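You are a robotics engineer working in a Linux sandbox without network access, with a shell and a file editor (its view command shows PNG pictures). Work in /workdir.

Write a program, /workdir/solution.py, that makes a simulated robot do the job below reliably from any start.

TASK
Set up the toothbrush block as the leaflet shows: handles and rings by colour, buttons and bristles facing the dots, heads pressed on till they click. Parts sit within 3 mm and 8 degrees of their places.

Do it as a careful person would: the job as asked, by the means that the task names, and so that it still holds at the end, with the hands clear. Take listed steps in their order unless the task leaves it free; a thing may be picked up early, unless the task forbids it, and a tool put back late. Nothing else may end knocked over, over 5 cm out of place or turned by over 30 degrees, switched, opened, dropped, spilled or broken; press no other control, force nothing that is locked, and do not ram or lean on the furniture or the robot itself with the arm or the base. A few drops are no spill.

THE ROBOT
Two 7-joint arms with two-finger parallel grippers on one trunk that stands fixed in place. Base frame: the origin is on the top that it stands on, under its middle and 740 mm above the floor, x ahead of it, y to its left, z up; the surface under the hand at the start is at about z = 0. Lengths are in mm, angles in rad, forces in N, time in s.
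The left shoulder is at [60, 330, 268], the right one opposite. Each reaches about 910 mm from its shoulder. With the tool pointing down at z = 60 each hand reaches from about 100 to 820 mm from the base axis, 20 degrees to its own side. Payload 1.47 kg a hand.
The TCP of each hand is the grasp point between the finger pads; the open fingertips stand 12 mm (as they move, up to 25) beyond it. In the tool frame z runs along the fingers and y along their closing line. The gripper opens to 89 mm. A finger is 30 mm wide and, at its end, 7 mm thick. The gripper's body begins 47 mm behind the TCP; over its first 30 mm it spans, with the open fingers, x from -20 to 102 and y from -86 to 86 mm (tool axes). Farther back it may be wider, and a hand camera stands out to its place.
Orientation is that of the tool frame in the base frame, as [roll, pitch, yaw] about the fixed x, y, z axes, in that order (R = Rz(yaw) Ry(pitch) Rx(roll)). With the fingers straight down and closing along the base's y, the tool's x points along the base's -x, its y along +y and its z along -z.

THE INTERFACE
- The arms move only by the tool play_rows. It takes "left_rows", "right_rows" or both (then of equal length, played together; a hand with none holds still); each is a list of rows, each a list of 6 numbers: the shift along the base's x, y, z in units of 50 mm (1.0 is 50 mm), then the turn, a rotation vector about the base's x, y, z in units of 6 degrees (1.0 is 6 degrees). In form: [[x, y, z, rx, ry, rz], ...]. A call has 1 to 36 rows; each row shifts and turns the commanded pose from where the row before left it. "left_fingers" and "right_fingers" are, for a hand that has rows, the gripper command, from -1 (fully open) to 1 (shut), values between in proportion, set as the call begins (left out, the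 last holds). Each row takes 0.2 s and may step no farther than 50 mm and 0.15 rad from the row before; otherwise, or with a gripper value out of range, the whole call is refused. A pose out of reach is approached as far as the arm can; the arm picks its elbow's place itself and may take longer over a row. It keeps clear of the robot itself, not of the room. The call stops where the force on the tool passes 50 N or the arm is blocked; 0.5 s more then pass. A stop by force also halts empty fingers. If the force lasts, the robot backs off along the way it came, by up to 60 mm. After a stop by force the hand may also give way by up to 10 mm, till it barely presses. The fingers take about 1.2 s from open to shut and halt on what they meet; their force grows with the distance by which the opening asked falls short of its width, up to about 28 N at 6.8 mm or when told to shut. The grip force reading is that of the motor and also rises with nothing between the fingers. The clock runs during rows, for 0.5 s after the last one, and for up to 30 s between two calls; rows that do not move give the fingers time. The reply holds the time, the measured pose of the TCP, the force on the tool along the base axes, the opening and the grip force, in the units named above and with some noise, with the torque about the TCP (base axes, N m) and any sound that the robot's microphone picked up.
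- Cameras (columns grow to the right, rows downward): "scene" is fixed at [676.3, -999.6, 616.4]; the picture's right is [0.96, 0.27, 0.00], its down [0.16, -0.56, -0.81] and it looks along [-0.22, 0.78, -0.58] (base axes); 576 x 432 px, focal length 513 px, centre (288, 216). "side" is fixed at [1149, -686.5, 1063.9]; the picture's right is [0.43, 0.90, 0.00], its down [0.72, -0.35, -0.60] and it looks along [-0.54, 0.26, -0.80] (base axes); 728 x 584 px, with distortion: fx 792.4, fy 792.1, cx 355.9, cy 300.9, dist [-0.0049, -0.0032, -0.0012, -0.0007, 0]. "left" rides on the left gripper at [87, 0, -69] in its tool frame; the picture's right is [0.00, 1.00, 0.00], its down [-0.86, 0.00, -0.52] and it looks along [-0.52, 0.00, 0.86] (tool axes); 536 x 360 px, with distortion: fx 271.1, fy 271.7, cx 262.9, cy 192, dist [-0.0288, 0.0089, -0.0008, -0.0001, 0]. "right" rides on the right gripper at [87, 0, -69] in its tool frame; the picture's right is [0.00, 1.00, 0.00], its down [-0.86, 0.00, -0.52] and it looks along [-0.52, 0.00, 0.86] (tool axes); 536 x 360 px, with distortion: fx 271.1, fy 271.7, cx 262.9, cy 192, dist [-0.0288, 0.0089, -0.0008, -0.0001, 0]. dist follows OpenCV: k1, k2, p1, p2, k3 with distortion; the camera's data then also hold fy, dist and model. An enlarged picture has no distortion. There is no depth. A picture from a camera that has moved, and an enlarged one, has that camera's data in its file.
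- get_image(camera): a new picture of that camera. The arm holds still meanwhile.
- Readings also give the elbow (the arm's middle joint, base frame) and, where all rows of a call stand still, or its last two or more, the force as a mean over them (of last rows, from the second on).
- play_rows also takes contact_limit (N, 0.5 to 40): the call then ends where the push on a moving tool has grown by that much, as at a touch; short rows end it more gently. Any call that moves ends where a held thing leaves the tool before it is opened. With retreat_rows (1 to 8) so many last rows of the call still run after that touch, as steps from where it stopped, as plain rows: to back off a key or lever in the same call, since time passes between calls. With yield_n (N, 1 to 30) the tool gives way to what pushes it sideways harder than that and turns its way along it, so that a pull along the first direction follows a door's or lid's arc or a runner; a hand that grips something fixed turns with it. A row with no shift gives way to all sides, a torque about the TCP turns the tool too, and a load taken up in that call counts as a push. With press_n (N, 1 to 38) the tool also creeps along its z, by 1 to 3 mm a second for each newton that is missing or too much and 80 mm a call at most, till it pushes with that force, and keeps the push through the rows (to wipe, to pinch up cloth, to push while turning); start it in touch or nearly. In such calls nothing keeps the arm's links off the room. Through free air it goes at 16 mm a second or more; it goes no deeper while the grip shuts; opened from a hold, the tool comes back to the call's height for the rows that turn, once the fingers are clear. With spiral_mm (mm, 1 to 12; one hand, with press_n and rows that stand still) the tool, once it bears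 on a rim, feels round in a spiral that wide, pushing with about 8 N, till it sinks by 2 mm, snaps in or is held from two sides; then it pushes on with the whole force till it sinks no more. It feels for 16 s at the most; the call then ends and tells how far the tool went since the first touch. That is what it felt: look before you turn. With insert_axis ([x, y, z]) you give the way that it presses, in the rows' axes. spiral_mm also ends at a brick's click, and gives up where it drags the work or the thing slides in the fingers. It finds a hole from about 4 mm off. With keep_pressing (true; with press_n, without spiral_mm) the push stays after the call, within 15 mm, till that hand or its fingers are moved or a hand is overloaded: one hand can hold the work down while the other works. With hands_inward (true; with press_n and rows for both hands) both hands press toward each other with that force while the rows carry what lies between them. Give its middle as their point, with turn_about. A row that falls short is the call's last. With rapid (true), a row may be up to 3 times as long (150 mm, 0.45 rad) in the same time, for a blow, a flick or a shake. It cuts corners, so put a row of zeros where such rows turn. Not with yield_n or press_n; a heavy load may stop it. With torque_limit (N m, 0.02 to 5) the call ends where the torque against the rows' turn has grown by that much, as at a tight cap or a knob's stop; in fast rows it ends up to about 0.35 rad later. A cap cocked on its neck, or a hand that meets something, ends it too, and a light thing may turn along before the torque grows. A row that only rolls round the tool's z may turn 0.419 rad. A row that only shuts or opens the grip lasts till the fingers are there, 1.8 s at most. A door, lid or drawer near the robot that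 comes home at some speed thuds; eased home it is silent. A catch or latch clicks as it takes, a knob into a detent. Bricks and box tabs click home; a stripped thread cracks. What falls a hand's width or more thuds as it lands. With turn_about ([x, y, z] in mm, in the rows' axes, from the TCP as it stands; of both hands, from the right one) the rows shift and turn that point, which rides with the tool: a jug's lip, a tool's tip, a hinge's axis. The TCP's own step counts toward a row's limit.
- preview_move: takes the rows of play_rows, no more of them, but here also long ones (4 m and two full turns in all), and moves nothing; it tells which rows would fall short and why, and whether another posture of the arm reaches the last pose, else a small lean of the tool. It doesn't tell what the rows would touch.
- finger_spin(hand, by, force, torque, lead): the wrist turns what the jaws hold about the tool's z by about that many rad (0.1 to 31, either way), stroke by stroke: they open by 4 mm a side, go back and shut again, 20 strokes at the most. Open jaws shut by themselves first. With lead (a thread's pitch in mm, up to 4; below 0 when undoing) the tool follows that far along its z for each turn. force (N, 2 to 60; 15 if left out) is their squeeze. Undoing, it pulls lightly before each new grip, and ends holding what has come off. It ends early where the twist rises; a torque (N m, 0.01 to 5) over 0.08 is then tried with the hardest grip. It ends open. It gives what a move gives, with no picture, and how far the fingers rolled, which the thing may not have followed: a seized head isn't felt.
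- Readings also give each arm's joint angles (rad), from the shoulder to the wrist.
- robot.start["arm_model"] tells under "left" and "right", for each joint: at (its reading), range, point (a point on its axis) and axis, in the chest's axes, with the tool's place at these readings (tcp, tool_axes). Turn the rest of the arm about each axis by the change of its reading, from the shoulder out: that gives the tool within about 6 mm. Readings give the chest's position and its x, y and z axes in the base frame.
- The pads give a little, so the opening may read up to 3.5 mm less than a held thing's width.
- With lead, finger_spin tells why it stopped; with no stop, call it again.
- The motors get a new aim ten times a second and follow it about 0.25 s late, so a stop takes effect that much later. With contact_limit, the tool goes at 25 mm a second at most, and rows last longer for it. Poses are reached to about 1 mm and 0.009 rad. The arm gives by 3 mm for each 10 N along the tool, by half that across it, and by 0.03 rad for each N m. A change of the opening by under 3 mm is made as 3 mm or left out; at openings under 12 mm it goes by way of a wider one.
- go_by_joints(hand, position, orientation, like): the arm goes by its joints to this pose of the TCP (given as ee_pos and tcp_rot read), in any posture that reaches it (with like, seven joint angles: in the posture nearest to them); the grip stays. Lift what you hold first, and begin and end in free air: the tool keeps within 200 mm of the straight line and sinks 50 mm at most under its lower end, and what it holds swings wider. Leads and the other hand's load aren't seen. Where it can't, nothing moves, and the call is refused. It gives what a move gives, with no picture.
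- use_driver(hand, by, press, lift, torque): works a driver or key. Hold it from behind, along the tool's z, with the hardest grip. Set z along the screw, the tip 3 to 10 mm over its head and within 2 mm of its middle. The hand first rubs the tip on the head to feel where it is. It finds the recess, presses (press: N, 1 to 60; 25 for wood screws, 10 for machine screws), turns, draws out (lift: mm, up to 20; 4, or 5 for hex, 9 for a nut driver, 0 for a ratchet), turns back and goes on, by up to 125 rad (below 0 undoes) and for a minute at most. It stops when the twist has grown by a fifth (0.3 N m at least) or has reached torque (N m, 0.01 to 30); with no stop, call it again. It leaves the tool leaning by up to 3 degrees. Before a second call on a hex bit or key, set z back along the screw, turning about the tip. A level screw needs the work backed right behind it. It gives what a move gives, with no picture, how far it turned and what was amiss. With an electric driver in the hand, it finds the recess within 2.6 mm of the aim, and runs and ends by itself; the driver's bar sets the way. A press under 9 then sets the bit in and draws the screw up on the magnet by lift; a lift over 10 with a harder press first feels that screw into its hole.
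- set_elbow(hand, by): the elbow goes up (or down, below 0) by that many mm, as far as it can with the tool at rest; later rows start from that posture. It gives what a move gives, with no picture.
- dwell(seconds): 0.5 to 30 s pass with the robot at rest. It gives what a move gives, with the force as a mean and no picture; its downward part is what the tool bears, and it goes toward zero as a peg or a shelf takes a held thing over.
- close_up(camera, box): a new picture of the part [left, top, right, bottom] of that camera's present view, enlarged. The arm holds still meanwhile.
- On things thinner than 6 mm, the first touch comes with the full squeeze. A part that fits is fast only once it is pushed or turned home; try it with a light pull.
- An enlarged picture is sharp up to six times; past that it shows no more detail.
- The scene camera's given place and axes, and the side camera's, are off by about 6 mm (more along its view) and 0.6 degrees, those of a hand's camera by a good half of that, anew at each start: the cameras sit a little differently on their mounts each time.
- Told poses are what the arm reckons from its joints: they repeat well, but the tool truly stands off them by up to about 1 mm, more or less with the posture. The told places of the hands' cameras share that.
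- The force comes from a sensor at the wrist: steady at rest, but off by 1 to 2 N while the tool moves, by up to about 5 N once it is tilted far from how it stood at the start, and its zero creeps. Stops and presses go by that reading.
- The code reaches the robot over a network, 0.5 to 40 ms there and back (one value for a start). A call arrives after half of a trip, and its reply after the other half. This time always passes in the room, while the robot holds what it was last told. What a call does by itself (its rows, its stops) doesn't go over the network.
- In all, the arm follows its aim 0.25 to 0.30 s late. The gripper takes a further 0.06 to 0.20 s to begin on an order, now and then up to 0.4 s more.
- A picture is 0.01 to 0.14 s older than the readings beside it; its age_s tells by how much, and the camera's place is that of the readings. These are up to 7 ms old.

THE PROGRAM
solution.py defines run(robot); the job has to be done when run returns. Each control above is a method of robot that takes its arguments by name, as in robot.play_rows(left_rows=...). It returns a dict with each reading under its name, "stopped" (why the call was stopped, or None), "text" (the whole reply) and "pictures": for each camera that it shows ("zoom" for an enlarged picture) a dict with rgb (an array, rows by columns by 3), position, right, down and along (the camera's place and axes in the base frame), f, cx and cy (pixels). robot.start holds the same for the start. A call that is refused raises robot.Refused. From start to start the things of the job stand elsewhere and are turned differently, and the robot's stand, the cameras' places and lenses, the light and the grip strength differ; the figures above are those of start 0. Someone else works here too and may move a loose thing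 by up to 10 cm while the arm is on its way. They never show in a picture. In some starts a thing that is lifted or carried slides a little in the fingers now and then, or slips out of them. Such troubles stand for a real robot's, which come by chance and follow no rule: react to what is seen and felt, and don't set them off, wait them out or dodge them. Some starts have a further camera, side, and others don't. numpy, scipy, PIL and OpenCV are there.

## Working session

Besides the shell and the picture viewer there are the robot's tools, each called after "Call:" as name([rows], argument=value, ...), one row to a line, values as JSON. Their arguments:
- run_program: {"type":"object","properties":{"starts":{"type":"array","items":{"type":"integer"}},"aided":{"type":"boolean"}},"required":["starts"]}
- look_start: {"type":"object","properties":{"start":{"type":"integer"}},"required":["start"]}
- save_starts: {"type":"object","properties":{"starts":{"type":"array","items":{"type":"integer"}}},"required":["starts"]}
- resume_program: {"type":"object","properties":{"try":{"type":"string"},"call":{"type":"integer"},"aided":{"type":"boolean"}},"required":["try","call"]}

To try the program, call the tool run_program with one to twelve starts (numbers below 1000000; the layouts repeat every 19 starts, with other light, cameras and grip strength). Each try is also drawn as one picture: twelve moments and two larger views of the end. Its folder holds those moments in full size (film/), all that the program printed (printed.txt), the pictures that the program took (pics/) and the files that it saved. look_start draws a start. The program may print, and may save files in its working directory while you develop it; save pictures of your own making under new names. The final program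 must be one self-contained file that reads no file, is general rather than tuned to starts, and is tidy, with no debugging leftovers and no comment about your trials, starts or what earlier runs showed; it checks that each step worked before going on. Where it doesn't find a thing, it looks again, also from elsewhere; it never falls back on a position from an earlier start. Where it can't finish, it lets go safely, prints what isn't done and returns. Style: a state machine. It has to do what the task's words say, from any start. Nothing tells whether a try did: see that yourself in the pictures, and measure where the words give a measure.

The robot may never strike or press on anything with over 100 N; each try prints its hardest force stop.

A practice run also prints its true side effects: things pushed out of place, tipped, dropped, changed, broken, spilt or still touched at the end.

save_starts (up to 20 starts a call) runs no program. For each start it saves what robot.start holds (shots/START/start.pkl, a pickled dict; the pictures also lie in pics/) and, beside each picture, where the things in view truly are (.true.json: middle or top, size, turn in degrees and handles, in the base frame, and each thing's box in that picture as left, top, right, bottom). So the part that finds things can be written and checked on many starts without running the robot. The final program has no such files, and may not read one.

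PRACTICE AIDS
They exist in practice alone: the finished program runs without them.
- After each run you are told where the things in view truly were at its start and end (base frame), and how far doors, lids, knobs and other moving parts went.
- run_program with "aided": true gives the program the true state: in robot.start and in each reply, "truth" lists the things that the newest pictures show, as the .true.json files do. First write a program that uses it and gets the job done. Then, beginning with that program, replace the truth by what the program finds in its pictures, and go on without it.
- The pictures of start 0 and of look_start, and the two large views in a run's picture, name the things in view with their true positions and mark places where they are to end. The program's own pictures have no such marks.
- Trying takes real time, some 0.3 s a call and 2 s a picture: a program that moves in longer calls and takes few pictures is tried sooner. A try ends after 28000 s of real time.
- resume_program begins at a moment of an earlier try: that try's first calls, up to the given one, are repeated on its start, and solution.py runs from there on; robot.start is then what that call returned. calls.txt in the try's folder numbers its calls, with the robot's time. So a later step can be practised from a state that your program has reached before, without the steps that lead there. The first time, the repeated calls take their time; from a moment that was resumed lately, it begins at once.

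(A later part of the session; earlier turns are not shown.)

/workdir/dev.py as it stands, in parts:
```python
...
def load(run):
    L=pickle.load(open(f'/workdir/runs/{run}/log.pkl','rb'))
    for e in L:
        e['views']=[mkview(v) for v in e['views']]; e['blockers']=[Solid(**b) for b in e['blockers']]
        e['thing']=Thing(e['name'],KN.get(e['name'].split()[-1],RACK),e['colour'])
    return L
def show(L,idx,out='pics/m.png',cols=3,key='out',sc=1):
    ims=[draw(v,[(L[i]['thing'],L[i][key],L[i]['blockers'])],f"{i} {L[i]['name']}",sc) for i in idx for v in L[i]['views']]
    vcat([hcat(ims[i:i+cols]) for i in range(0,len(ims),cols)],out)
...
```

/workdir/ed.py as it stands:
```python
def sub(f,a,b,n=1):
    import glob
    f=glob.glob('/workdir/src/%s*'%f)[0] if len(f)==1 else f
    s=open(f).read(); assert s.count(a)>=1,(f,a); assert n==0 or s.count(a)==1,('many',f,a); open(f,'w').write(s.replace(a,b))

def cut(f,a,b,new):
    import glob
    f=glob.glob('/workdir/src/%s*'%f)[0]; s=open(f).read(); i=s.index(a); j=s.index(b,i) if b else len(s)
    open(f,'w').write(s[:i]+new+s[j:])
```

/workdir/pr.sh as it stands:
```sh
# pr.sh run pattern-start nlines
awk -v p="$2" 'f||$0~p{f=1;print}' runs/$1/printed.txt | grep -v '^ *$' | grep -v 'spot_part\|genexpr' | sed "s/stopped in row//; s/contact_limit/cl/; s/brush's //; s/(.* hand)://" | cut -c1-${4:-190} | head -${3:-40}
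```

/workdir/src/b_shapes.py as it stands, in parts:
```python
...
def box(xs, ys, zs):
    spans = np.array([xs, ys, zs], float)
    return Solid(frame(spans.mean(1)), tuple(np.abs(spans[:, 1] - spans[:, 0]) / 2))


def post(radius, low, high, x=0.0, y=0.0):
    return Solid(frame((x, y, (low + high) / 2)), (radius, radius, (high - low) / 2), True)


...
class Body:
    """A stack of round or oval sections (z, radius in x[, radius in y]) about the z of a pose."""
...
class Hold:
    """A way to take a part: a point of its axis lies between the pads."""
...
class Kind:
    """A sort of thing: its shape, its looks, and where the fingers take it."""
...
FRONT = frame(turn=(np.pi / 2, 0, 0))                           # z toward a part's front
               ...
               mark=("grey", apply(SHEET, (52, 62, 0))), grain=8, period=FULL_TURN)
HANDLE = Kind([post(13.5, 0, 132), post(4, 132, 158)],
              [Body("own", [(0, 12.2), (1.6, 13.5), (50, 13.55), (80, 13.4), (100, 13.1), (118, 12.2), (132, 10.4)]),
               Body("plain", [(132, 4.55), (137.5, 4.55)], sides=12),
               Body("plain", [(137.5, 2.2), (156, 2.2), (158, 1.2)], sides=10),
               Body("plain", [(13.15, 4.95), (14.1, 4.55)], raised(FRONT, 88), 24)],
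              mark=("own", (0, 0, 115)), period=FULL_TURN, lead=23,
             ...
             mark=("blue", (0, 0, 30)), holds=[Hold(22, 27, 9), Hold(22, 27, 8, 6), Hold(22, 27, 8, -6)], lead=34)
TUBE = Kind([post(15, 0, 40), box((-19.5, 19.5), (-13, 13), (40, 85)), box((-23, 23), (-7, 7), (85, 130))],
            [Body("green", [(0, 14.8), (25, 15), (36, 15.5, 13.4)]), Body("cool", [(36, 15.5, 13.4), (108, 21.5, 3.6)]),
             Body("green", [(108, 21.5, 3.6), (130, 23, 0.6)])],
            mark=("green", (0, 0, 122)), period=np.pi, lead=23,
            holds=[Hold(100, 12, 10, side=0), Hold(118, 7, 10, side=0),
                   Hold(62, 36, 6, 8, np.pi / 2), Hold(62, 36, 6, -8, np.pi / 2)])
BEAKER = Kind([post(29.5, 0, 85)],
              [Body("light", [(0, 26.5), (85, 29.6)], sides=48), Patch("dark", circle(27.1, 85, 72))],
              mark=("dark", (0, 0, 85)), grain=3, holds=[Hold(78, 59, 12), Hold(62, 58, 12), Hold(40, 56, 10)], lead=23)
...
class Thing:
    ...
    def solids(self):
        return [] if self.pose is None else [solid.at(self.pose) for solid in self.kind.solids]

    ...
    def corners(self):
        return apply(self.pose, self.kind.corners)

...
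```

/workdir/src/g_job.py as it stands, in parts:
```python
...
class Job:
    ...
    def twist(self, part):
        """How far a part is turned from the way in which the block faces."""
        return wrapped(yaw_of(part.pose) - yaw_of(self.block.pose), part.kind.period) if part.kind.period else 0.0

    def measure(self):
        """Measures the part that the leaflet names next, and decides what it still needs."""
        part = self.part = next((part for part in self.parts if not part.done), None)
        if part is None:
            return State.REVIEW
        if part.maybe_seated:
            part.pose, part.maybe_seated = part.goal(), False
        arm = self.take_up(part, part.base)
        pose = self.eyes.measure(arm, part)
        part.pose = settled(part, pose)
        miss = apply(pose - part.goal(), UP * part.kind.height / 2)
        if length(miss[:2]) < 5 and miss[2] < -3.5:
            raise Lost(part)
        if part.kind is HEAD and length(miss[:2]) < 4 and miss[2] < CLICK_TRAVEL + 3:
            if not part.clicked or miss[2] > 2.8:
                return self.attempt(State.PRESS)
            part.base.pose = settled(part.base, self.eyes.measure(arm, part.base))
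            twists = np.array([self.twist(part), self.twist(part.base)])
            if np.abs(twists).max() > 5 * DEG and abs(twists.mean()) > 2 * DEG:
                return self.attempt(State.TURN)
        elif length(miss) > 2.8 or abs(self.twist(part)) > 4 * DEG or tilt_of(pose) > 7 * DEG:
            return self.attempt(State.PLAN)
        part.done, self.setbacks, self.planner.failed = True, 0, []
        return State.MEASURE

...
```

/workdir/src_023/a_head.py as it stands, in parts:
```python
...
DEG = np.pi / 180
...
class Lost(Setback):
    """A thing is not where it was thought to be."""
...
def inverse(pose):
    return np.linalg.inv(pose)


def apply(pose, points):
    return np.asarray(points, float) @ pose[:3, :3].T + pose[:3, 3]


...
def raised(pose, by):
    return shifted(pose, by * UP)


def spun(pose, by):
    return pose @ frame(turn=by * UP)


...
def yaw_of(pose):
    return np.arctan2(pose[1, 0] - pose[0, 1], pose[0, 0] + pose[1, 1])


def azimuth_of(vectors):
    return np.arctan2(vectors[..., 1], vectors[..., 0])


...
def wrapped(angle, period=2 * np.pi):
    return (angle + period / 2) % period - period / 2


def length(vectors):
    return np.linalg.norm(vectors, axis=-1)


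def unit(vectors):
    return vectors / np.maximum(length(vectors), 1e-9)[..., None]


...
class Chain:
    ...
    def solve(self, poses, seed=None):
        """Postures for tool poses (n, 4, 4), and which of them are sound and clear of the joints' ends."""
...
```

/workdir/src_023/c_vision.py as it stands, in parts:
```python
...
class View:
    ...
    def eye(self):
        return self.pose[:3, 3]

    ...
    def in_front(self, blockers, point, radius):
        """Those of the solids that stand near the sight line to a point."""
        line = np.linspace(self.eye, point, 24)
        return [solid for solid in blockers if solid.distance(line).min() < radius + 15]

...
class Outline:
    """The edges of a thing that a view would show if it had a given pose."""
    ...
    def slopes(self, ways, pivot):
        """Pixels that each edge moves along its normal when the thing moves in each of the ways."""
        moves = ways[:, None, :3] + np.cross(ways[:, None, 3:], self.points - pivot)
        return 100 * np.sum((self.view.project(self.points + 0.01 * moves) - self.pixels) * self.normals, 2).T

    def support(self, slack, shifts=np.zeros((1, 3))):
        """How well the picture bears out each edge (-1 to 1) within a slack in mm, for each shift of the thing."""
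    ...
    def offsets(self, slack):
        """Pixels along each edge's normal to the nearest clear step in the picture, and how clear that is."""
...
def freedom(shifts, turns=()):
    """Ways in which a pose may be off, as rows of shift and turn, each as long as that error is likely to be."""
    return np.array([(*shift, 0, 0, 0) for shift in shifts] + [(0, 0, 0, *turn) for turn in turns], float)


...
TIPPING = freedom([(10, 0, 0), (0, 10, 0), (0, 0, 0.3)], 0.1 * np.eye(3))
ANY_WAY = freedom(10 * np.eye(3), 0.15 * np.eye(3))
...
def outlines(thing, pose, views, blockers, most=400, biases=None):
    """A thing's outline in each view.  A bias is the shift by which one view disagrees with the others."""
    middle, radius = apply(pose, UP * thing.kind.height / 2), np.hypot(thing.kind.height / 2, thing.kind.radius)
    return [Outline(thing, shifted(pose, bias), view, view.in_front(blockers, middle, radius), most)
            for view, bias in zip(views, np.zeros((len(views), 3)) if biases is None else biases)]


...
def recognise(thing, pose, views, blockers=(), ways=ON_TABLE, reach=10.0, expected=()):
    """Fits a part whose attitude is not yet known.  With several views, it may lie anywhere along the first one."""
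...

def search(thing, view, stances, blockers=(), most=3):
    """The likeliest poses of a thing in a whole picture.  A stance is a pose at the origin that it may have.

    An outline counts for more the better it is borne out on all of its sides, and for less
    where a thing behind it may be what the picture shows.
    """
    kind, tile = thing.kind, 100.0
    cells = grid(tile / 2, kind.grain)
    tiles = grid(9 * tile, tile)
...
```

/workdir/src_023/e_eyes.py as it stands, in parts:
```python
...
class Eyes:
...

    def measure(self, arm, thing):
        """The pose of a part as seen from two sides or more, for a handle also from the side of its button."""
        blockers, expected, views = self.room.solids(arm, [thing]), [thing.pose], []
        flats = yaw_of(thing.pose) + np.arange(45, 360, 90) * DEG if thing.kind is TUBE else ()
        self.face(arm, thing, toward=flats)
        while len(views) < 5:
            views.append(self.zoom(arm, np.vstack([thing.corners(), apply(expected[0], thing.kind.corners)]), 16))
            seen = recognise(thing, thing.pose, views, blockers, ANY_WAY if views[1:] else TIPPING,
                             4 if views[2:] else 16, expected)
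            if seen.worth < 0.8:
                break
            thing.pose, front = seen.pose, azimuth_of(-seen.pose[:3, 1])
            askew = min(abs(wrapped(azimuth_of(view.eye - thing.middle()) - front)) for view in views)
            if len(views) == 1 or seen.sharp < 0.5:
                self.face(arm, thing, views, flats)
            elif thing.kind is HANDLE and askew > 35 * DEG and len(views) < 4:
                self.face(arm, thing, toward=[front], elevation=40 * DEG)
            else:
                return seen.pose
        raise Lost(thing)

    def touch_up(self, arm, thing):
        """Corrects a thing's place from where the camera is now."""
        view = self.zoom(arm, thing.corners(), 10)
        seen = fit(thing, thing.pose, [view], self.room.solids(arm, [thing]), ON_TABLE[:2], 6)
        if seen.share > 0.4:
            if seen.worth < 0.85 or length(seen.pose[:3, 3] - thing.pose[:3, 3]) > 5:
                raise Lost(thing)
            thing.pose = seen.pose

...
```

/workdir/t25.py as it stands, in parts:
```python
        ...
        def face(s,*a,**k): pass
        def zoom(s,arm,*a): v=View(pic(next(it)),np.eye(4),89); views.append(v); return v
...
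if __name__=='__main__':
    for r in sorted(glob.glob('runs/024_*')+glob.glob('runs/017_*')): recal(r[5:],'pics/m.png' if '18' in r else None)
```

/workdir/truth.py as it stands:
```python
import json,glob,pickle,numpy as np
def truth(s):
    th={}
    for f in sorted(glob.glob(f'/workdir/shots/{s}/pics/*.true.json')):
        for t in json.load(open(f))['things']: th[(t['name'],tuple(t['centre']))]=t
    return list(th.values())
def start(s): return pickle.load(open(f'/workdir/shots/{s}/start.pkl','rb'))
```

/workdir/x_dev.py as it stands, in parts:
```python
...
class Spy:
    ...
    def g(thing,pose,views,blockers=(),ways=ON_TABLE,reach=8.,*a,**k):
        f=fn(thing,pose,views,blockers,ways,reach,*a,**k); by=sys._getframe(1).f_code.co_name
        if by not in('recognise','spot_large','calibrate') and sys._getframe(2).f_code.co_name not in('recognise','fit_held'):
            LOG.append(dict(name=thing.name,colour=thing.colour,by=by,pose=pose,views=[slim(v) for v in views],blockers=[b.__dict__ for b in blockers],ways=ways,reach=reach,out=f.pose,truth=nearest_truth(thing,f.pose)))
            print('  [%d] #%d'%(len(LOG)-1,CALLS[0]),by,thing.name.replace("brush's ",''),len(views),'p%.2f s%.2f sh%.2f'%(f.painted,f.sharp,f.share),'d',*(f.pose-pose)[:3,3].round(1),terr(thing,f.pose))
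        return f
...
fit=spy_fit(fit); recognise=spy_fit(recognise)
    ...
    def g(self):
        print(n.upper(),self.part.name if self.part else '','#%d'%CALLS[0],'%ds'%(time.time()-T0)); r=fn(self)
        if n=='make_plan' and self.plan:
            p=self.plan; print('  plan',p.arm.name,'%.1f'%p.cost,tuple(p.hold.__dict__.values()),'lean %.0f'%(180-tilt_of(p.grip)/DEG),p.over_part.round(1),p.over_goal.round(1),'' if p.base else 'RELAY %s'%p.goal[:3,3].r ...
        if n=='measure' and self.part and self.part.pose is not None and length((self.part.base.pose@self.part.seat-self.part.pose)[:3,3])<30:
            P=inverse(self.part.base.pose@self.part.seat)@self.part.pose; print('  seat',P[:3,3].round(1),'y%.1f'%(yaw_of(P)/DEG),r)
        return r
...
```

View /workdir/pics/m.png

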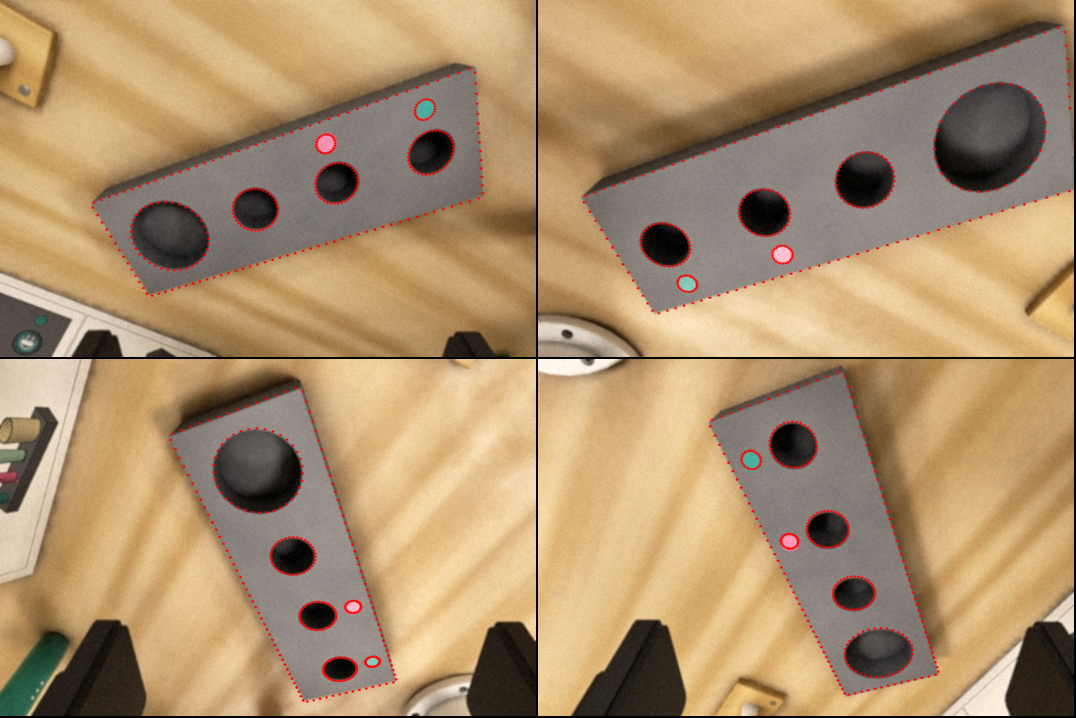

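```bash
cd /workdir && python3 -c "
from dev import *
L=load('024_start14'); show(L,[135,130],cols=2)"; sh pr.sh 024_start7 "MAKE_PLAN tube" 140 | grep -v 'confirm\|REVIEW\|SURVEY\|RECOVER' | cut -c1-150 | head -56
```

```text
MAKE_PLAN tube #601 1209s
  plan left 5.9 (62, 36, 6, -8, 1.5707963267948966, 9) lean 24 [-0.6  0.   0.   1.9  0.   1.6  0.1] [-0.5 -0.6  0.   2.5  0.3  1.6  0.7] 
PICK tube #601 1218s
  [144] #604 touch_up tube 1 p0.71 s0.65 sh1.00 d -0.4 -0.5 0.0 err 0.4 -0.2 -0.0 y0.5 t0.0/0
  [145] #606 touch_up tube 1 p0.70 s0.42 sh1.00 d -0.7 -0.8 0.0 err -0.3 -1.1 -0.0 y0.5 t0.0/0
    #608 move {'cl': 5} [371.6, 539.2, 149.2] F [0.5, -0.1, 0.7] w 44.5  8  TOUCH 
PICK: the left hand did not get to its goal  the force on the tool changed by as much as was asked; the commanded pose now lies on the row's line, as 
MEASURE tube #643 1266s
  [160] #646 measure tube 1 p0.90 s0.57 sh1.00 d 1.2 0.4 -0.0 err 0.4 -0.4 -0.0 y0.2 t0.4/0
  [161] #648 measure tube 2 p0.74 s0.65 sh1.00 d -0.4 0.5 0.3 err 0.4 -0.0 0.3 y0.0 t0.2/0
MAKE_PLAN tube #648 1275s
  plan left 6.8 (62, 36, 6, 8, 1.5707963267948966, 9) lean 45 [-0.6  0.3  0.   1.6  0.   2.   0. ] [ 0.7 -0.9  0.   2.8 -0.7  1.6 -1.1] 
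PICK tube #648 1284s
  [162] #652 touch_up tube 1 p1.00 s0.86 sh0.25 d 0.1 -0.0 0.0 err 0.5 -0.0 0.0 y0.0 t0.0/0
  [163] #654 touch_up tube 1 p0.58 s0.53 sh0.88 d -2.3 -1.6 0.0 err -2.0 -1.6 0.0 y0.0 t0.0/0
    #659 grasp  [364.0, 534.0, 79.5] F [0.3, 0.2, 0.3] w 0.0  
PICK: the fingers closed to 0.0 mm on the tube
MEASURE tube #698 1342s
  [179] #700 measure tube 1 p0.87 s0.62 sh1.00 d 0.0 0.1 0.8 err 1.6 -0.9 3.0 y11.5 t95.6/96
  [180] #702 measure tube 2 p0.91 s0.64 sh1.00 d 0.3 1.3 -2.9 err 1.6 0.9 -0.4 y13.1 t96.0/96
MAKE_PLAN tube #702 1351s
  plan left 13.5 (62, 36, 6, 8, 1.5707963267948966, 9) lean 84 [-0.5  0.1  0.   1.9 -0.2  1.3 -0. ] [-0.6 -0.2  0.   2.3  0.1  1.1  0.8] RELAY [390. 4
PICK tube #702 1353s
  [181] #705 touch_up tube 1 p0.91 s0.80 sh0.89 d 0.2 0.1 0.0 err 1.8 1.0 -0.4 y13.1 t96.0/96
  [182] #707 touch_up tube 1 p0.89 s0.70 sh1.00 d -1.3 -0.3 0.0 err 0.5 0.8 -0.4 y13.1 t96.0/96
    #713 move {'cl': 3} [455.6, 573.8, 31.3] F [0.4, -0.4, 0.8] w 44.8  7  TOUCH 
    #714 grasp  [455.2, 574.2, 31.8] F [0.5, -0.5, 3.2] w 31.5  
PLACE tube #716 1372s
  [183] #720 see_held tube 2 p0.61 s0.48 sh0.91 d 1.3 -0.8 0.2 err 2.8 0.1 0.5 y1.6 t90.2/90
    #721 move {'cl': 4} [397.6, 524.7, 42.3] F [0.5, -0.3, -0.2] w 31.5  
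    #722 set_down {'cl': 3} [397.6, 524.6, 34.0] F [0.6, 0.1, -0.1] w 31.5  14  TOUCH 
MEASURE tube #726 1391s
  [184] #728 measure tube 1 p0.89 s0.80 sh1.00 d 1.1 4.8 4.7 err -0.3 3.1 3.9 y0.8 t94.3/98
  [185] #730 measure tube 2 p0.90 s0.73 sh1.00 d -0.2 -0.5 0.2 err 1.0 2.0 0.2 y-4.8 t97.8/98
MAKE_PLAN tube #730 1399s
  plan left 9.7 (62, 36, 6, -8, 1.5707963267948966, 9) lean 53 [-0.8  0.3  0.   1.8  0.4  1.7 -2.6] [-0.7 -0.2  0.   2.4  0.5  1.8  0.5] 
PICK tube #730 1403s
  [186] #734 touch_up tube 1 p0.91 s0.75 sh1.00 d -0.1 -1.2 0.0 err 0.9 0.8 0.2 y-4.8 t97.8/98
  [187] #736 touch_up tube 1 p0.84 s0.74 sh0.85 d 0.3 1.5 0.0 err 1.2 2.3 0.2 y-4.8 t97.8/98
    #744 grasp  [401.5, 540.5, 28.8] F [1.1, -0.2, 1.2] w 31.9  
PLACE tube #746 1421s
  [188] #750 see_held tube 2 p0.55 s0.32 sh0.38 d -0.6 0.1 -1.4 err -0.1 1.0 0.9 y3.6 t0.2/0
  [189] #750 see_load block 2 p0.93 s0.89 sh0.49 d -0.7 0.3 0.0 err -0.0 0.5 -0.0 y-0.1 t0.0/0
  [190] #753 see_held tube 2 p0.39 s0.51 sh0.42 d -1.6 0.2 -0.1 err -1.5 1.3 0.7 y3.5 t0.4/0
  [191] #753 see_load block 2 p0.88 s0.78 sh0.43 d 0.3 -0.1 0.0 err 0.2 0.4 -0.0 y-0.1 t0.0/0
    #759 insert {'cl': 4} [291.9, 378.1, 75.7] F [0.3, -0.1, 0.8] w 31.5  29  TOUCH 
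MEASURE tube #763 1456s
  [192] #765 measure tube 1 p0.55 s0.65 sh0.86 d -1.8 -1.1 -0.0 err 0.2 -0.4 0.2 y-0.1 t0.5/0
  [193] #768 measure tube 2 p0.46 s0.63 sh0.86 d 0.3 0.1 0.0 err 0.4 -0.3 0.2 y-0.1 t0.5/0
  seat [0.7 0.4 0. ] y-7.0 State.PLAN
MAKE_PLAN tube #768 1465s
  plan right 6.7 (62, 36, 6, 8, 1.5707963267948966, 9) lean 35 [ 1.3  0.4  0.   1.7 -0.2  0.5  0.2] [ 1.3  0.4  0.   1.7  0.   0.4 -0. ] 
PICK tube #781 1492s
PICK: the right arm finds no clear way
MEASURE tube #821 1534s
  [208] #825 measure tube 1 p0.55 s0.73 sh0.85 d 1.4 1.5 0.0 err 1.0 0.6 0.0 y0.3 t0.8/0
```

View /workdir/pics/m.png

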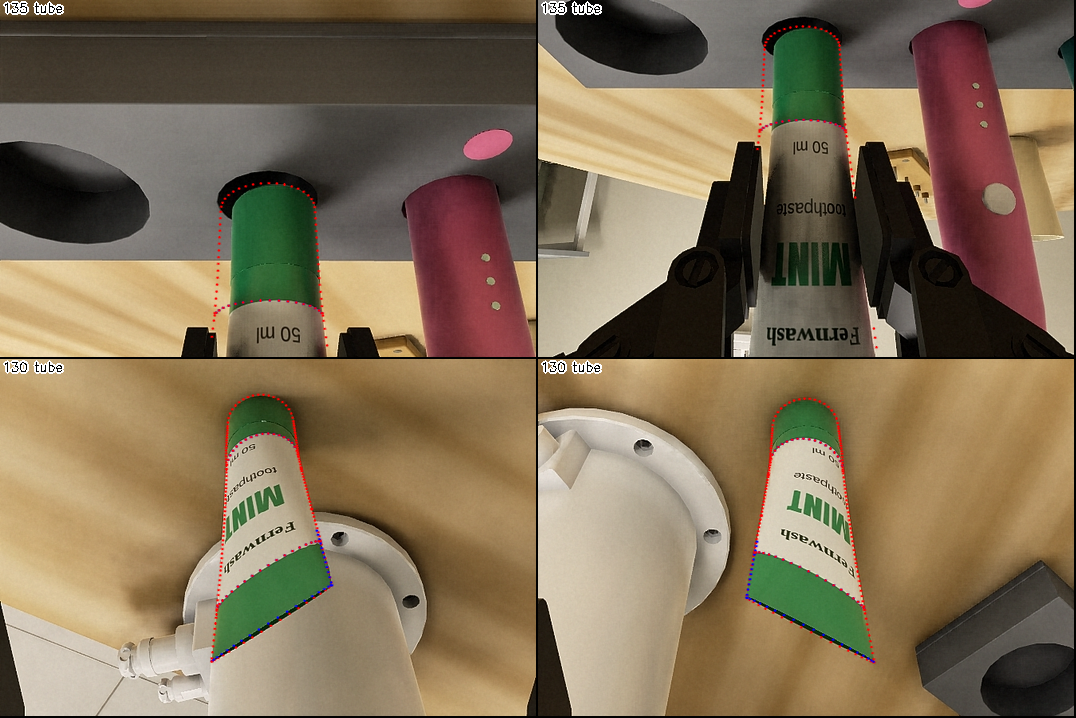

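```bash
cd /workdir && cat > t26.py <<'E'
from dev import *
E=[]
for r in sorted(glob.glob('runs/024_*')):
    L=[e for e in load(r[5:]) if e['name']=='tube' and e['truth'] and e['truth']['tilt']<3]
    E+=[e for e in L if e['by']=='measure' and len(e['views'])==2][:2]+[e for e in L if e['by']=='see_held'][:2]+[e for e in L if e['by']=='touch_up'][1:2]
print(len(E),E[0]['truth'])
Z=np.array([0,22,36,54,72,90,108,130.]); RX=np.array([13,13,13.5,15.5,17,19,21,23.]); RY=np.array([13,13,12.5,11,8.5,6,3.6,.6])
def mk():
    S=list(zip(Z,RX,RY)); return replace(TUBE,pieces=[Body('green',S[:3]),Body('cool',S[2:7]),Body('green',S[6:])])
for it in range(5):
    K=mk(); th=Thing('tube',K); A=np.zeros((24,24)); b=np.zeros(24); sh=[]
    for e in E:
        for v in e['views']:
            f=fit(th,e['out'],[v],e['blockers'],ANY_WAY*np.array([.15,.15,.1,.1,.1,.1])[:,None],0); P=f.pose; sh.append(f.sharp)
            o=Outline(th,P,v,e['blockers']); 
            if len(o.points)<20: continue
            off,cl=o.offsets(1.2 if it<2 else .6); l=apply(inverse(P),o.points)
            W=np.array([np.interp(l[:,2],Z,np.eye(8)[i]) for i in range(8)]).T
            s=o.slopes(freedom(P[:3,:3].T),0)
            J=np.hstack([W*(s[:,0]*l[:,0]/(W@RX))[:,None],W*(s[:,1]*l[:,1]/(W@RY))[:,None],W*s[:,2:]*(np.abs(l[:,2:]-Z).min(1)<.1)[:,None]])/o.scale
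            N=o.slopes(ANY_WAY*np.array([.1,.1,.1,.1,.1,.1])[:,None],apply(P,(0,0,65)))/o.scale
            r=off/o.scale; w=cl*o.bounding/(1+(r/(.8 if it<2 else .4))**2)**2
            M=np.hstack([J,N]); H=M.T*w@M; g=M.T*w@r; H[24:,24:]+=np.eye(6); X=H[:24,24:]@np.linalg.inv(H[24:,24:])
            A+=H[:24,:24]-X@H[24:,:24]; b+=g[:24]-X@g[24:]
    d=np.linalg.solve(A+np.diag([1]*16+[1e6,1e6,1,1e6,1e6,1e6,1,1e6]),b); RX+=1.3*d[:8]; RY=np.maximum(RY+1.3*d[8:16],.5); Z+=d[16:]
    print(it,'sharp %.2f'%np.mean(sh),Z.round(1),RX.round(1),RY.round(1),flush=True)
E
python3 t26.py
```

```text
45 {'name': 'mint toothpaste tube', 'centre': [213.0, 92.0, 65.0], 'size': [46.0, 30.0, 130.0], 'yaw': -175.0, 'tilt': 0, 'foot_top_z': [0.0, 130.0]}
0 sharp 0.60 [ -0.   22.   35.8  54.   72.   90.  108.4 130. ] [12.7 12.9 13.7 15.4 17.4 19.2 21.  23. ] [13.1 13.1 12.7 11.6  8.6  6.   3.7  0.5]
1 sharp 0.66 [ -0.   22.   35.7  54.   72.   90.  108.7 130. ] [12.8 13.  13.8 15.5 17.6 19.4 21.  23. ] [13.1 13.2 12.7 11.9  8.9  6.   3.8  0.5]
2 sharp 0.68 [ -0.   22.   35.7  54.   72.   90.  108.9 130. ] [12.8 13.  13.9 15.7 17.6 19.5 21.  22.9] [13.  13.2 12.6 11.9  9.1  5.9  3.9  0.6]
3 sharp 0.69 [ -0.   22.   35.8  54.   72.   90.  109.1 130. ] [12.9 13.  14.1 15.8 17.7 19.6 21.1 22.9] [13.  13.2 12.6 11.9  9.3  5.8  3.9  0.6]
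4 sharp 0.70 [ -0.   22.   35.9  54.   72.   90.  109.2 130. ] [13.  13.  14.2 16.  17.8 19.8 21.1 22.9] [12.9 13.2 12.7 11.9  9.4  5.7  4.   0.6]
```

```bash
cd /workdir && python3 - <<'E'
from ed import *
cut('b','TUBE = Kind(','BEAKER = Kind(','''TUBE = Kind([post(15, 0, 40), box((-19.5, 19.5), (-13, 13), (40, 85)), box((-23, 23), (-7, 7), (85, 130))],
            [Body("green", [(0, 13), (22, 13.1), (36, 14.2, 12.8)]),
             Body("cool", [(36, 14.2, 12.8), (54, 16, 11.8), (109, 21.2, 3.9)]),
             Body("green", [(109, 21.2, 3.9), (130, 23, 0.6)])],
            mark=("green", (0, 0, 122)), period=np.pi, lead=23,
            holds=[Hold(100, 12, 10, side=0), *(Hold(119, 7, 10, offset, side=0) for offset in (0, 12, -12)),
                   *(Hold(62, 33, 6, offset, side=np.pi / 2, play=21) for offset in (8, -8))])
''')
E
cat > t27.py <<'E'
from dev import *
import multiprocessing as mp
BUTTON=3
def scan(th,pose,v,bl):
    ways=freedom(5*v.pose[:3,:2].T,.02*np.eye(3))
    pose=fit(th,pose,[v],bl,ways,0).pose
    bl=v.in_front(bl,apply(pose,(0,0,88)),20)
    facing=azimuth_of(apply(inverse(pose),v.eye))+np.pi/2
    ps=[spun(pose,facing+a*DEG) for a in range(-72,73,6)]
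    sc=[]
    for p in ps:
        o=Outline(th,p,v,bl,2000); m=(o.owners==BUTTON)&o.bounding
        sc.append(o.support(1.2)[0][m].sum()/max(m.sum(),16))
    i=int(np.argmax(sc))
    f=fit(th,ps[i],[v],bl,np.vstack([ways,freedom([],[.1*pose[:3,2]])]),0)
    return sc[i],f.pose
def one(r):
    out=[]; seen=set()
    for i,e in list(enumerate(load(r)))[::-1]:
        if not(e['name'].endswith('handle') and e['by']=='measure' and len(e['views'])>1 and e['truth']['tilt']<3): continue
        for v in e['views']:
            if v.rgb.tobytes()[:3000] in seen: continue
            seen.add(v.rgb.tobytes()[:3000])
            s,P=scan(e['thing'],e['out'],v,e['blockers'])
            ask=wrapped(azimuth_of(v.eye-P[:3,3])-(e['truth']['yaw']-90)*DEG)/DEG
            el=np.arcsin(unit(v.eye-apply(P,(0,0,88)))[2])/DEG
            out.append((r,i,e['colour'],round(ask),round(el),round(float(s),2),round(float(wrapped(yaw_of(P)-e['truth']['yaw']*DEG)/DEG),1)))
    return out
if __name__=='__main__':
    with mp.Pool(2) as p: O=sum(p.map(one,[r[5:] for r in sorted(glob.glob('runs/024_*')+glob.glob('runs/017_*'))]),[])
    pickle.dump(O,open('o27.pkl','wb'))
    for a,b in((0,20),(20,35),(35,50),(50,65),(65,80),(80,100),(100,181)):
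        S=[o for o in O if a<=abs(o[3])<b]; s=np.array([o[5] for o in S]); y=np.abs([o[6] for o in S])
        print(a,b,len(S),'score',np.percentile(s,[0,10,50,90,100]).round(2),'yaw',np.percentile(y,[50,90,100]).round(1))
    print([o for o in O if abs(o[3])<50 and (abs(o[6])>2.5 or o[5]<.5)]); print([o for o in O if abs(o[6])>20 and o[5]>.3])
E
python3 t27.py
```

```text
0 20 76 score [0.91 1.   1.   1.   1.  ] yaw [0.3 1.  2. ]
20 35 15 score [0.92 0.96 1.   1.   1.  ] yaw [0.5 1.3 1.8]
35 50 20 score [0.77 0.79 0.84 0.99 1.  ] yaw [0.6 1.6 2.2]
50 65 9 score [0.71 0.72 0.82 0.87 0.89] yaw [1.2 2.  2.5]
65 80 30 score [0.46 0.55 0.7  0.82 0.92] yaw [2.  4.  5.9]
80 100 34 score [0.16 0.23 0.38 0.59 0.65] yaw [ 16.2 164.9 169.7]
100 181 86 score [0.12 0.19 0.32 0.55 0.57] yaw [105.4 158.1 179.5]
[]
[('017_start1', 134, 'teal', 178, 55, 0.45, 104.1), ('017_start1', 127, 'teal', -172, 55, 0.48, -101.2), ('017_start1', 47, 'teal', 129, 55, 0.56, -158.6), ('017_start1', 47, 'teal', -113, 54, 0.41, -38.0), ('017_start1', 21, 'teal', 107, 54, 0.55, -179.5), ('017_start1', 21, 'teal', -159, 67, 0.44, -85.5), ('017_start14', 124, 'teal', -179, 55, 0.43, -106.4), ('017_start14', 45, 'teal', -119, 55, 0.36, -46.0), ('017_start14', 21, 'teal', -164, 55, 0.56, 123.1), ('017_start15', 128, 'teal', 175, 55, 0.41, -111.2), ('017_start15', 23, 'teal', -138, 55, 0.41, -66.2), ('017_start15', 23, 'teal', 116, 55, 0.57, -172.4), ('017_start3', 135, 'teal', 170, 55, 0.45, 96.8), ('017_start3', 55, 'teal', 156, 55, 0.51, -130.2), ('017_start3', 55, 'teal', -99, 54, 0.34, -27.9), ('017_start3', 29, 'teal', 153, 55, 0.55, -133.7), ('017_start7', 14, 'teal', -142, 54, 0.53, 151.9), ('017_start7', 14, 'teal', 98, 54, 0.53, 24.8), ('017_start9', 125, 'teal', 172, 55, 0.41, 98.8), ('017_start9',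 118, 'teal', -93, 55, 0.38, -21.9), ('017_start9', 40, 'teal', 97, 55, 0.5, 24.9), ('017_start9', 16, 'teal', 149, 55, 0.49, -136.7), ('024_start13', 97, 'teal', 165, 55, 0.49, -122.3), ('024_start13', 33, 'teal', 165, 55, 0.51, -122.8), ('024_start13', 24, 'teal', 98, 55, 0.63, 25.6), ('024_start13', 24, 'teal', -142, 55, 0.57, -67.8), ('024_start14', 78, 'teal', -179, 55, 0.43, -106.6), ('024_start14', 31, 'teal', -119, 56, 0.33, -44.6), ('024_start14', 23, 'teal', -164, 56, 0.56, 122.9), ('024_start15', 79, 'teal', 102, 55, 0.5, 28.9), ('024_start15', 23, 'teal', -139, 55, 0.31, 147.1), ('024_start15', 23, 'teal', 117, 55, 0.52, -173.7), ('024_start16', 114, 'teal', -162, 54, 0.46, -89.2), ('024_start16', 26, 'pink', -175, 55, 0.38, 111.7), ('024_start16', 23, 'teal', 167, 55, 0.47, -121.5), ('024_start16', 14, 'teal', -161, 55, 0.46, -86.8), ('024_start17', 31, 'teal', 139, 54, 0.49, -149.0), ('024_start17', 23, 'teal', 128, 54, 0.53, -159.3), ('024_start17', 23, 'teal', -113, 54, 0.54, 172.7), ('024_start18', 91, 'teal', -171, 55, 0.45, -97.7), ('024_start18', 84, 'teal', 178, 55, 0.45, 105.3), ('024_start18', 48, 'pink', 118, 55, 0.31, -170.0), ('024_start18', 40, 'pink', -180, 55, 0.32, -107.1), ('024_start18', 28, 'teal', 148, 55, 0.57, -139.7), ('024_start18', 19, 'teal', 157, 55, 0.54, -129.1), ('024_start6', 79, 'teal', -173, 55, 0.44, -101.9), ('024_start6', 34, 'pink', 171, 55, 0.31, 96.3), ('024_start6', 31, 'teal', -144, 55, 0.45, -70.7), ('024_start6', 31, 'teal', 96, 55, 0.47, 168.1), ('024_start6', 22, 'teal', 92, 55, 0.53, 165.0), ('024_start6', 22, 'teal', -162, 55, 0.55, 126.2), ('024_start7', 14, 'teal', -156, 55, 0.53, 136.3), ('024_start8', 117, 'teal', 97, 55, 0.55, 24.3), ('024_start8', 69, 'teal', -159, 55, 0.53, -85.3), ('024_start8', 60, 'teal',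 -175, 55, 0.51, -102.2)]
```

```bash
cd /workdir && python3 - <<'E'
from ed import *
sub('c','''def search(thing,''','''def find_button(handle, view, blockers):
    """How clearly and squarely one view shows a handle's button (up to 1), and the handle's pose turned to match."""
    ways = freedom(5 * view.pose[:3, :2].T, [*(0.02 * np.eye(3)), 0.1 * handle.pose[:3, 2]])
    pose = fit(handle, handle.pose, [view], blockers, ways[:-1], 0).pose
    square = spun(pose, azimuth_of(apply(inverse(pose), view.eye)) + np.pi / 2)

    def clearness(askew):
        line, = outlines(handle, spun(square, askew), [view], blockers, 2000)
        rim = line.bounding & (line.owners == HANDLE.pieces.index(BUTTON))
        return line.support(1.2)[0] @ rim / max(rim.sum(), 16)

    askew = max(np.arange(-72, 73, 6) * DEG, key=clearness)
    pose = fit(handle, spun(square, askew), [view], blockers, ways, 0).pose
    return clearness(askew) * np.cos(askew), spun(handle.pose, yaw_of(inverse(handle.pose) @ pose))


def search(thing,''')
sub('b','''HANDLE = Kind(''','''BUTTON = Body("plain", [(13.15, 4.95), (14.1, 4.55)], raised(FRONT, 88), 24)
HANDLE = Kind(''')
sub('b','''sides=10),
               Body("plain", [(13.15, 4.95), (14.1, 4.55)], raised(FRONT, 88), 24)],''','''sides=10), BUTTON],''')
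cut('e','    def measure(self','    def touch_up','''    def measure(self, arm, thing):
        """The pose of a part as seen from two sides or more."""
        blockers, expected, views = self.room.solids(arm, [thing]), [thing.pose], []
        flats = yaw_of(thing.pose) + np.arange(45, 360, 90) * DEG if thing.kind is TUBE else ()
        self.face(arm, thing, toward=[yaw_of(thing.pose) - np.pi / 2] if thing.kind is HANDLE else flats)
        while len(views) < 5:
            views.append(self.zoom(arm, np.vstack([thing.corners(), apply(expected[0], thing.kind.corners)]), 16))
            seen = recognise(thing, thing.pose, views, blockers, ANY_WAY if views[1:] else TIPPING,
                             4 if views[2:] else 16, expected)
            if seen.worth < 0.8:
                break
            thing.pose = seen.pose
            if len(views) > 1 and seen.sharp > 0.5:
                return self.seek_button(arm, thing, views, blockers) if thing.kind is HANDLE else seen.pose
            self.face(arm, thing, views, flats)
        raise Lost(thing)

    def seek_button(self, arm, handle, views, blockers):
        """Looks at a handle from further sides till one view faces its button; gives the pose that it shows."""
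        sightings = [find_button(handle, view, blockers) for view in views]
        while True:
            clearness, pose = max(sightings, key=lambda sighting: sighting[0])
            if clearness > 0.72 or len(views) > 5:
                return pose
            self.face(arm, handle, views, [azimuth_of(-pose[:3, 1])] if clearness > 0.25 else (), 40 * DEG)
            views.append(self.zoom(arm, handle.corners(), 16))
            sightings.append(find_button(handle, views[-1], blockers))

''')
sub('g','''        if length(miss[:2]) < 5 and miss[2] < -3.5:''','''        tolerance = min(2.6 + 0.8 * part.attempts, 7) * DEG
        if length(miss[:2]) < 5 and miss[2] < -3.5:''')
sub('g','np.abs(twists).max() > 5 * DEG and abs(twists.mean()) > 2 * DEG','np.abs(twists).max() > tolerance and abs(twists.mean()) > 1.5 * DEG')
sub('g','abs(self.twist(part)) > 4 * DEG','abs(self.twist(part)) > tolerance')
E
(python3 sim.py 7 0 2 4 6 8 10 12 14 16 > s1.txt 2>&1 & python3 sim.py 1 3 5 9 11 13 15 17 18 > s2.txt 2>&1; wait); cat s1.txt s2.txt | awk '{print $1,$(NF-2),$(NF-1)}' | tr '\n' ';'; grep -c FAIL s1.txt s2.txt; sh pr.sh 024_start16 "PICK: the pink handle" 50 | grep -v confirm | cut -c1-140 | head -24
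```

```text
7 L3/0/5.1 L0/45/6.1;0 R1/12/2.2 R0/0/0.9;2 R1/12/2.8 R0/0/1.1;4 L1/12/3.2 L0/0/1.3;6 R1/12/2.2 R0/0/0.9;8 R1/12/2.2 R0/0/1.0;10 R1/12/2.2 R0/0/0.9;12 R1/12/2.3 R0/12/1.8;14 R5/35/10.6 R0/0/1.2;16 R1/12/2.2 R0/0/0.9;1 L1/12/2.2 R0/0/1.4;3 L1/12/2.2 L0/0/0.9;5 R1/12/2.2 R0/0/0.9;9 L1/12/2.2 L0/0/0.9;11 R1/12/2.6 R0/0/0.9;13 R1/12/2.2 R0/0/0.9;15 L1/12/2.3 L0/0/1.0;17 R1/12/2.1 R0/12/1.6;18 R1/12/2.2 R0/0/0.9;s1.txt:0
s2.txt:0
PICK: the pink handle is not where it was expected
RECOVER pink handle #93 324s
REVIEW pink handle #95 327s
SURVEY pink handle #115 353s
MEASURE pink handle #119 360s
  [40] #121 measure pink handle 1 p0.16 s0.08 sh1.00 d -8.5 -1.1 1.0 err -74.3 -13.0 -65.5 y28.0 t90.3/0
MEASURE: the pink handle is not where it was expected
RECOVER pink handle #121 364s
REVIEW pink handle #123 366s
SURVEY pink handle #144 391s
MEASURE pink handle #148 399s
  [52] #150 measure pink handle 1 p0.85 s0.94 sh1.00 d 0.2 -0.8 0.0 err -0.1 -0.3 0.0 y16.3 t0.2/0
  [53] #152 measure pink handle 2 p0.80 s0.83 sh1.00 d 0.3 0.3 0.1 err 0.3 0.1 0.1 y6.9 t0.2/0
  [54] #154 measure pink handle 3 p0.79 s0.79 sh1.00 d 0.0 0.1 0.1 err 0.1 0.4 0.2 y-0.5 t0.2/0
MAKE_PLAN pink handle #154 428s
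  plan right 1.7 (100, 26.5, 10, 0, None, 9) lean 12 [ 0.9 -1.   0.   2.6  0.2  1.6  1.1] [ 0.3 -0.2  0.   2.   0.   1.5  0.2] 
PICK pink handle #154 429s
  [55] #157 touch_up pink handle 1 p0.70 s0.80 sh1.00 d -0.5 -0.4 0.0 err -0.4 -0.0 0.0 y-0.5 t0.0/0
  [56] #159 touch_up pink handle 1 p0.78 s0.80 sh1.00 d -0.3 -0.2 0.0 err -0.7 -0.3 0.0 y-0.5 t0.0/0
    #164 grasp  [142.9, -159.1, 114.1] F [0.0, -0.1, 0.2] w 26.4  
PLACE pink handle #166 447s
  [57] #170 see_held pink handle 2 p0.83 s0.70 sh0.85 d 0.4 -0.4 0.1 err -0.6 -0.5 0.3 y-0.5 t0.4/0
  [58] #170 see_load block 2 p0.90 s0.90 sh0.31 d -0.4 -0.1 0.0 err -0.2 -0.3 0.0 y-0.2 t0.0/0
  [59] #173 see_held pink handle 2 p0.83 s0.73 sh0.84 d 0.2 -0.2 -0.2 err -0.8 -0.8 -0.6 y-0.5 t0.6/0
```

```bash
cd /workdir && grep spot_parts runs/024_start16/printed.txt | tail -8 | cut -c1-150; cat runs/024_*/printed.txt | grep spot_parts | python3 -c "
import sys,re,collections,numpy as np
D=collections.defaultdict(list)
for l in sys.stdin:
    m=re.search(r'(\w+) 1 p(\S+) s(\S+) sh(\S+) d .* err (\S+) (\S+) (\S+)',l)
    if m: D[m[1],np.hypot(float(m[5]),float(m[6]))<15].append(round(float(m[2])+float(m[3]),2))
for k in sorted(D): v=sorted(D[k]); print(k,len(v),v[:6] if k[1] else v[-6:])
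"; sh pr.sh 024_start13 "MAKE_PLAN pink ring" 40 | grep -v confirm | cut -c1-140 | head -14; sh pr.sh 024_start8 "ORIENT" 10 | cut -c1-140
```

```text
  [5] #24 spot_parts pink cover 1 p0.93 s0.91 sh1.00 d -1.1 0.1 -0.0 err -0.1 1.1 -0.0 y-0.0 t0.0/0
  [6] #25 spot_parts tube 1 p0.92 s0.66 sh1.00 d 0.2 0.6 -0.0 err 0.2 1.6 -0.0 y0.4 t0.0/0
  [7] #26 spot_parts beaker 1 p0.88 s0.84 sh0.81 d 2.3 1.4 0.0 err 1.3 0.4 -0.5 y-0.0 t0.0/0
  [8] #27 spot_parts teal head 1 p0.88 s0.75 sh1.00 d 0.1 -0.3 0.0 err 0.9 0.8 0.3 y-3.3 t0.0/0
  [9] #28 spot_parts pink head 1 p0.85 s0.88 sh1.00 d 0.6 -1.9 0.0 err 0.6 0.8 0.3 y-0.1 t0.0/0
  [39] #119 spot_parts pink handle 1 p0.74 s0.48 sh1.00 d 3.9 2.9 -0.6 err -65.9 -11.4 -65.5 y-17.3 t89.5/0
  [51] #148 spot_parts pink handle 1 p0.86 s0.88 sh1.00 d 0.5 -1.3 0.0 err -0.5 0.7 0.0 y7.4 t0.0/0
  [88] #257 spot_parts pink ring 1 p0.92 s0.89 sh1.00 d 2.9 0.9 -3.0 err -7.1 1.6 7.0 y-0.0 t0.9/0
('beaker', np.False_) 38 [0.92, 0.93, 0.95, 0.95, 0.95, 1.02]
('beaker', np.True_) 9 [1.34, 1.44, 1.45, 1.72, 1.75, 1.76]
('cover', np.False_) 11 [0.77, 0.84, 0.88, 0.91, 1.05, 1.65]
('cover', np.True_) 20 [1.42, 1.57, 1.69, 1.7, 1.74, 1.74]
('handle', np.False_) 4 [0.58, 0.63, 1.02, 1.22]
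('handle', np.True_) 21 [1.12, 1.39, 1.41, 1.43, 1.43, 1.44]
('head', np.False_) 19 [0.81, 0.85, 0.94, 1.55, 1.57, 1.72]
('head', np.True_) 20 [0.63, 1.15, 1.23, 1.27, 1.39, 1.4]
('ring', np.False_) 3 [0.75, 1.02, 1.09]
('ring', np.True_) 21 [0.95, 1.47, 1.58, 1.61, 1.61, 1.61]
('tube', np.False_) 172 [1.32, 1.35, 1.35, 1.35, 1.36, 1.4]
('tube', np.True_) 11 [1.12, 1.28, 1.3, 1.33, 1.35, 1.46]
MAKE_PLAN pink ring #182 502s
  plan right 1.3 (3, 20, 1.7, 0, None, 9) lean 0 [-0.3  0.5  0.   1.5 -0.   1.2 -0.6] [ 0.5 -0.7  0.   2.6  0.   1.2  0.1] 
PICK pink ring #182 502s
  [59] #185 touch_up pink ring 1 p0.66 s0.78 sh1.00 d 0.1 0.3 0.0 err -0.0 -0.1 0.0 y0.0 t0.0/0
  [60] #187 touch_up pink ring 1 p0.13 s0.01 sh1.00 d 0.9 0.6 0.0 err -16.1 -89.5 0.0 y-0.0 t0.0/0
PICK: the pink ring is not where it was expected
RECOVER pink ring #187 509s
REVIEW pink ring #191 513s
SURVEY pink ring #224 554s
MEASURE pink ring #227 558s
  [72] #229 measure pink ring 1 p0.78 s0.96 sh1.00 d 1.8 -0.1 0.0 err -0.5 -4.7 7.0 y-0.0 t1.8/0
  [73] #231 measure pink ring 2 p0.79 s0.95 sh1.00 d -0.2 4.9 -6.9 err -0.6 0.0 0.1 y0.0 t1.7/0
MAKE_PLAN pink ring #231 566s
  plan right 1.2 (3, 20, 1.7, 0, None, 9) lean 0 [-0.1  0.5  0.   1.5 -0.   1.2  0.4] [ 0.5 -0.7  0.   2.6  0.   1.2  0.1] 
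ORIENT  #0 0s
SURVEY  #16 148s
MEASURE  #98 561s
  [58] #101 measure teal handle 1 p0.62 s0.95 sh1.00 d 0.3 0.3 0.0 err 0.3 0.1 -0.0 y-36.6 t0.1/0
  [59] #103 measure teal handle 2 p0.67 s0.91 sh1.00 d 0.0 -0.0 -0.1 err 0.3 0.0 -0.1 y1.1 t0.1/0
  [60] #106 measure teal handle 3 p0.71 s0.92 sh1.00 d -0.1 0.1 0.0 err 0.2 0.1 -0.1 y-0.3 t0.1/0
MAKE_PLAN teal handle #106 577s
  plan right 2.0 (100, 26.5, 10, 0, None, 9) lean 12 [ 0.7 -1.   0.   2.6 -0.1  1.7 -0.7] [-0.1 -0.1  0.   2.   0.2  1.2  1.7] 
PICK teal handle #106 578s
  [61] #110 touch_up teal handle 1 p0.58 s0.97 sh1.00 d 0.0 0.1 0.0 err 0.3 0.2 0.0 y-0.3 t0.0/0
```

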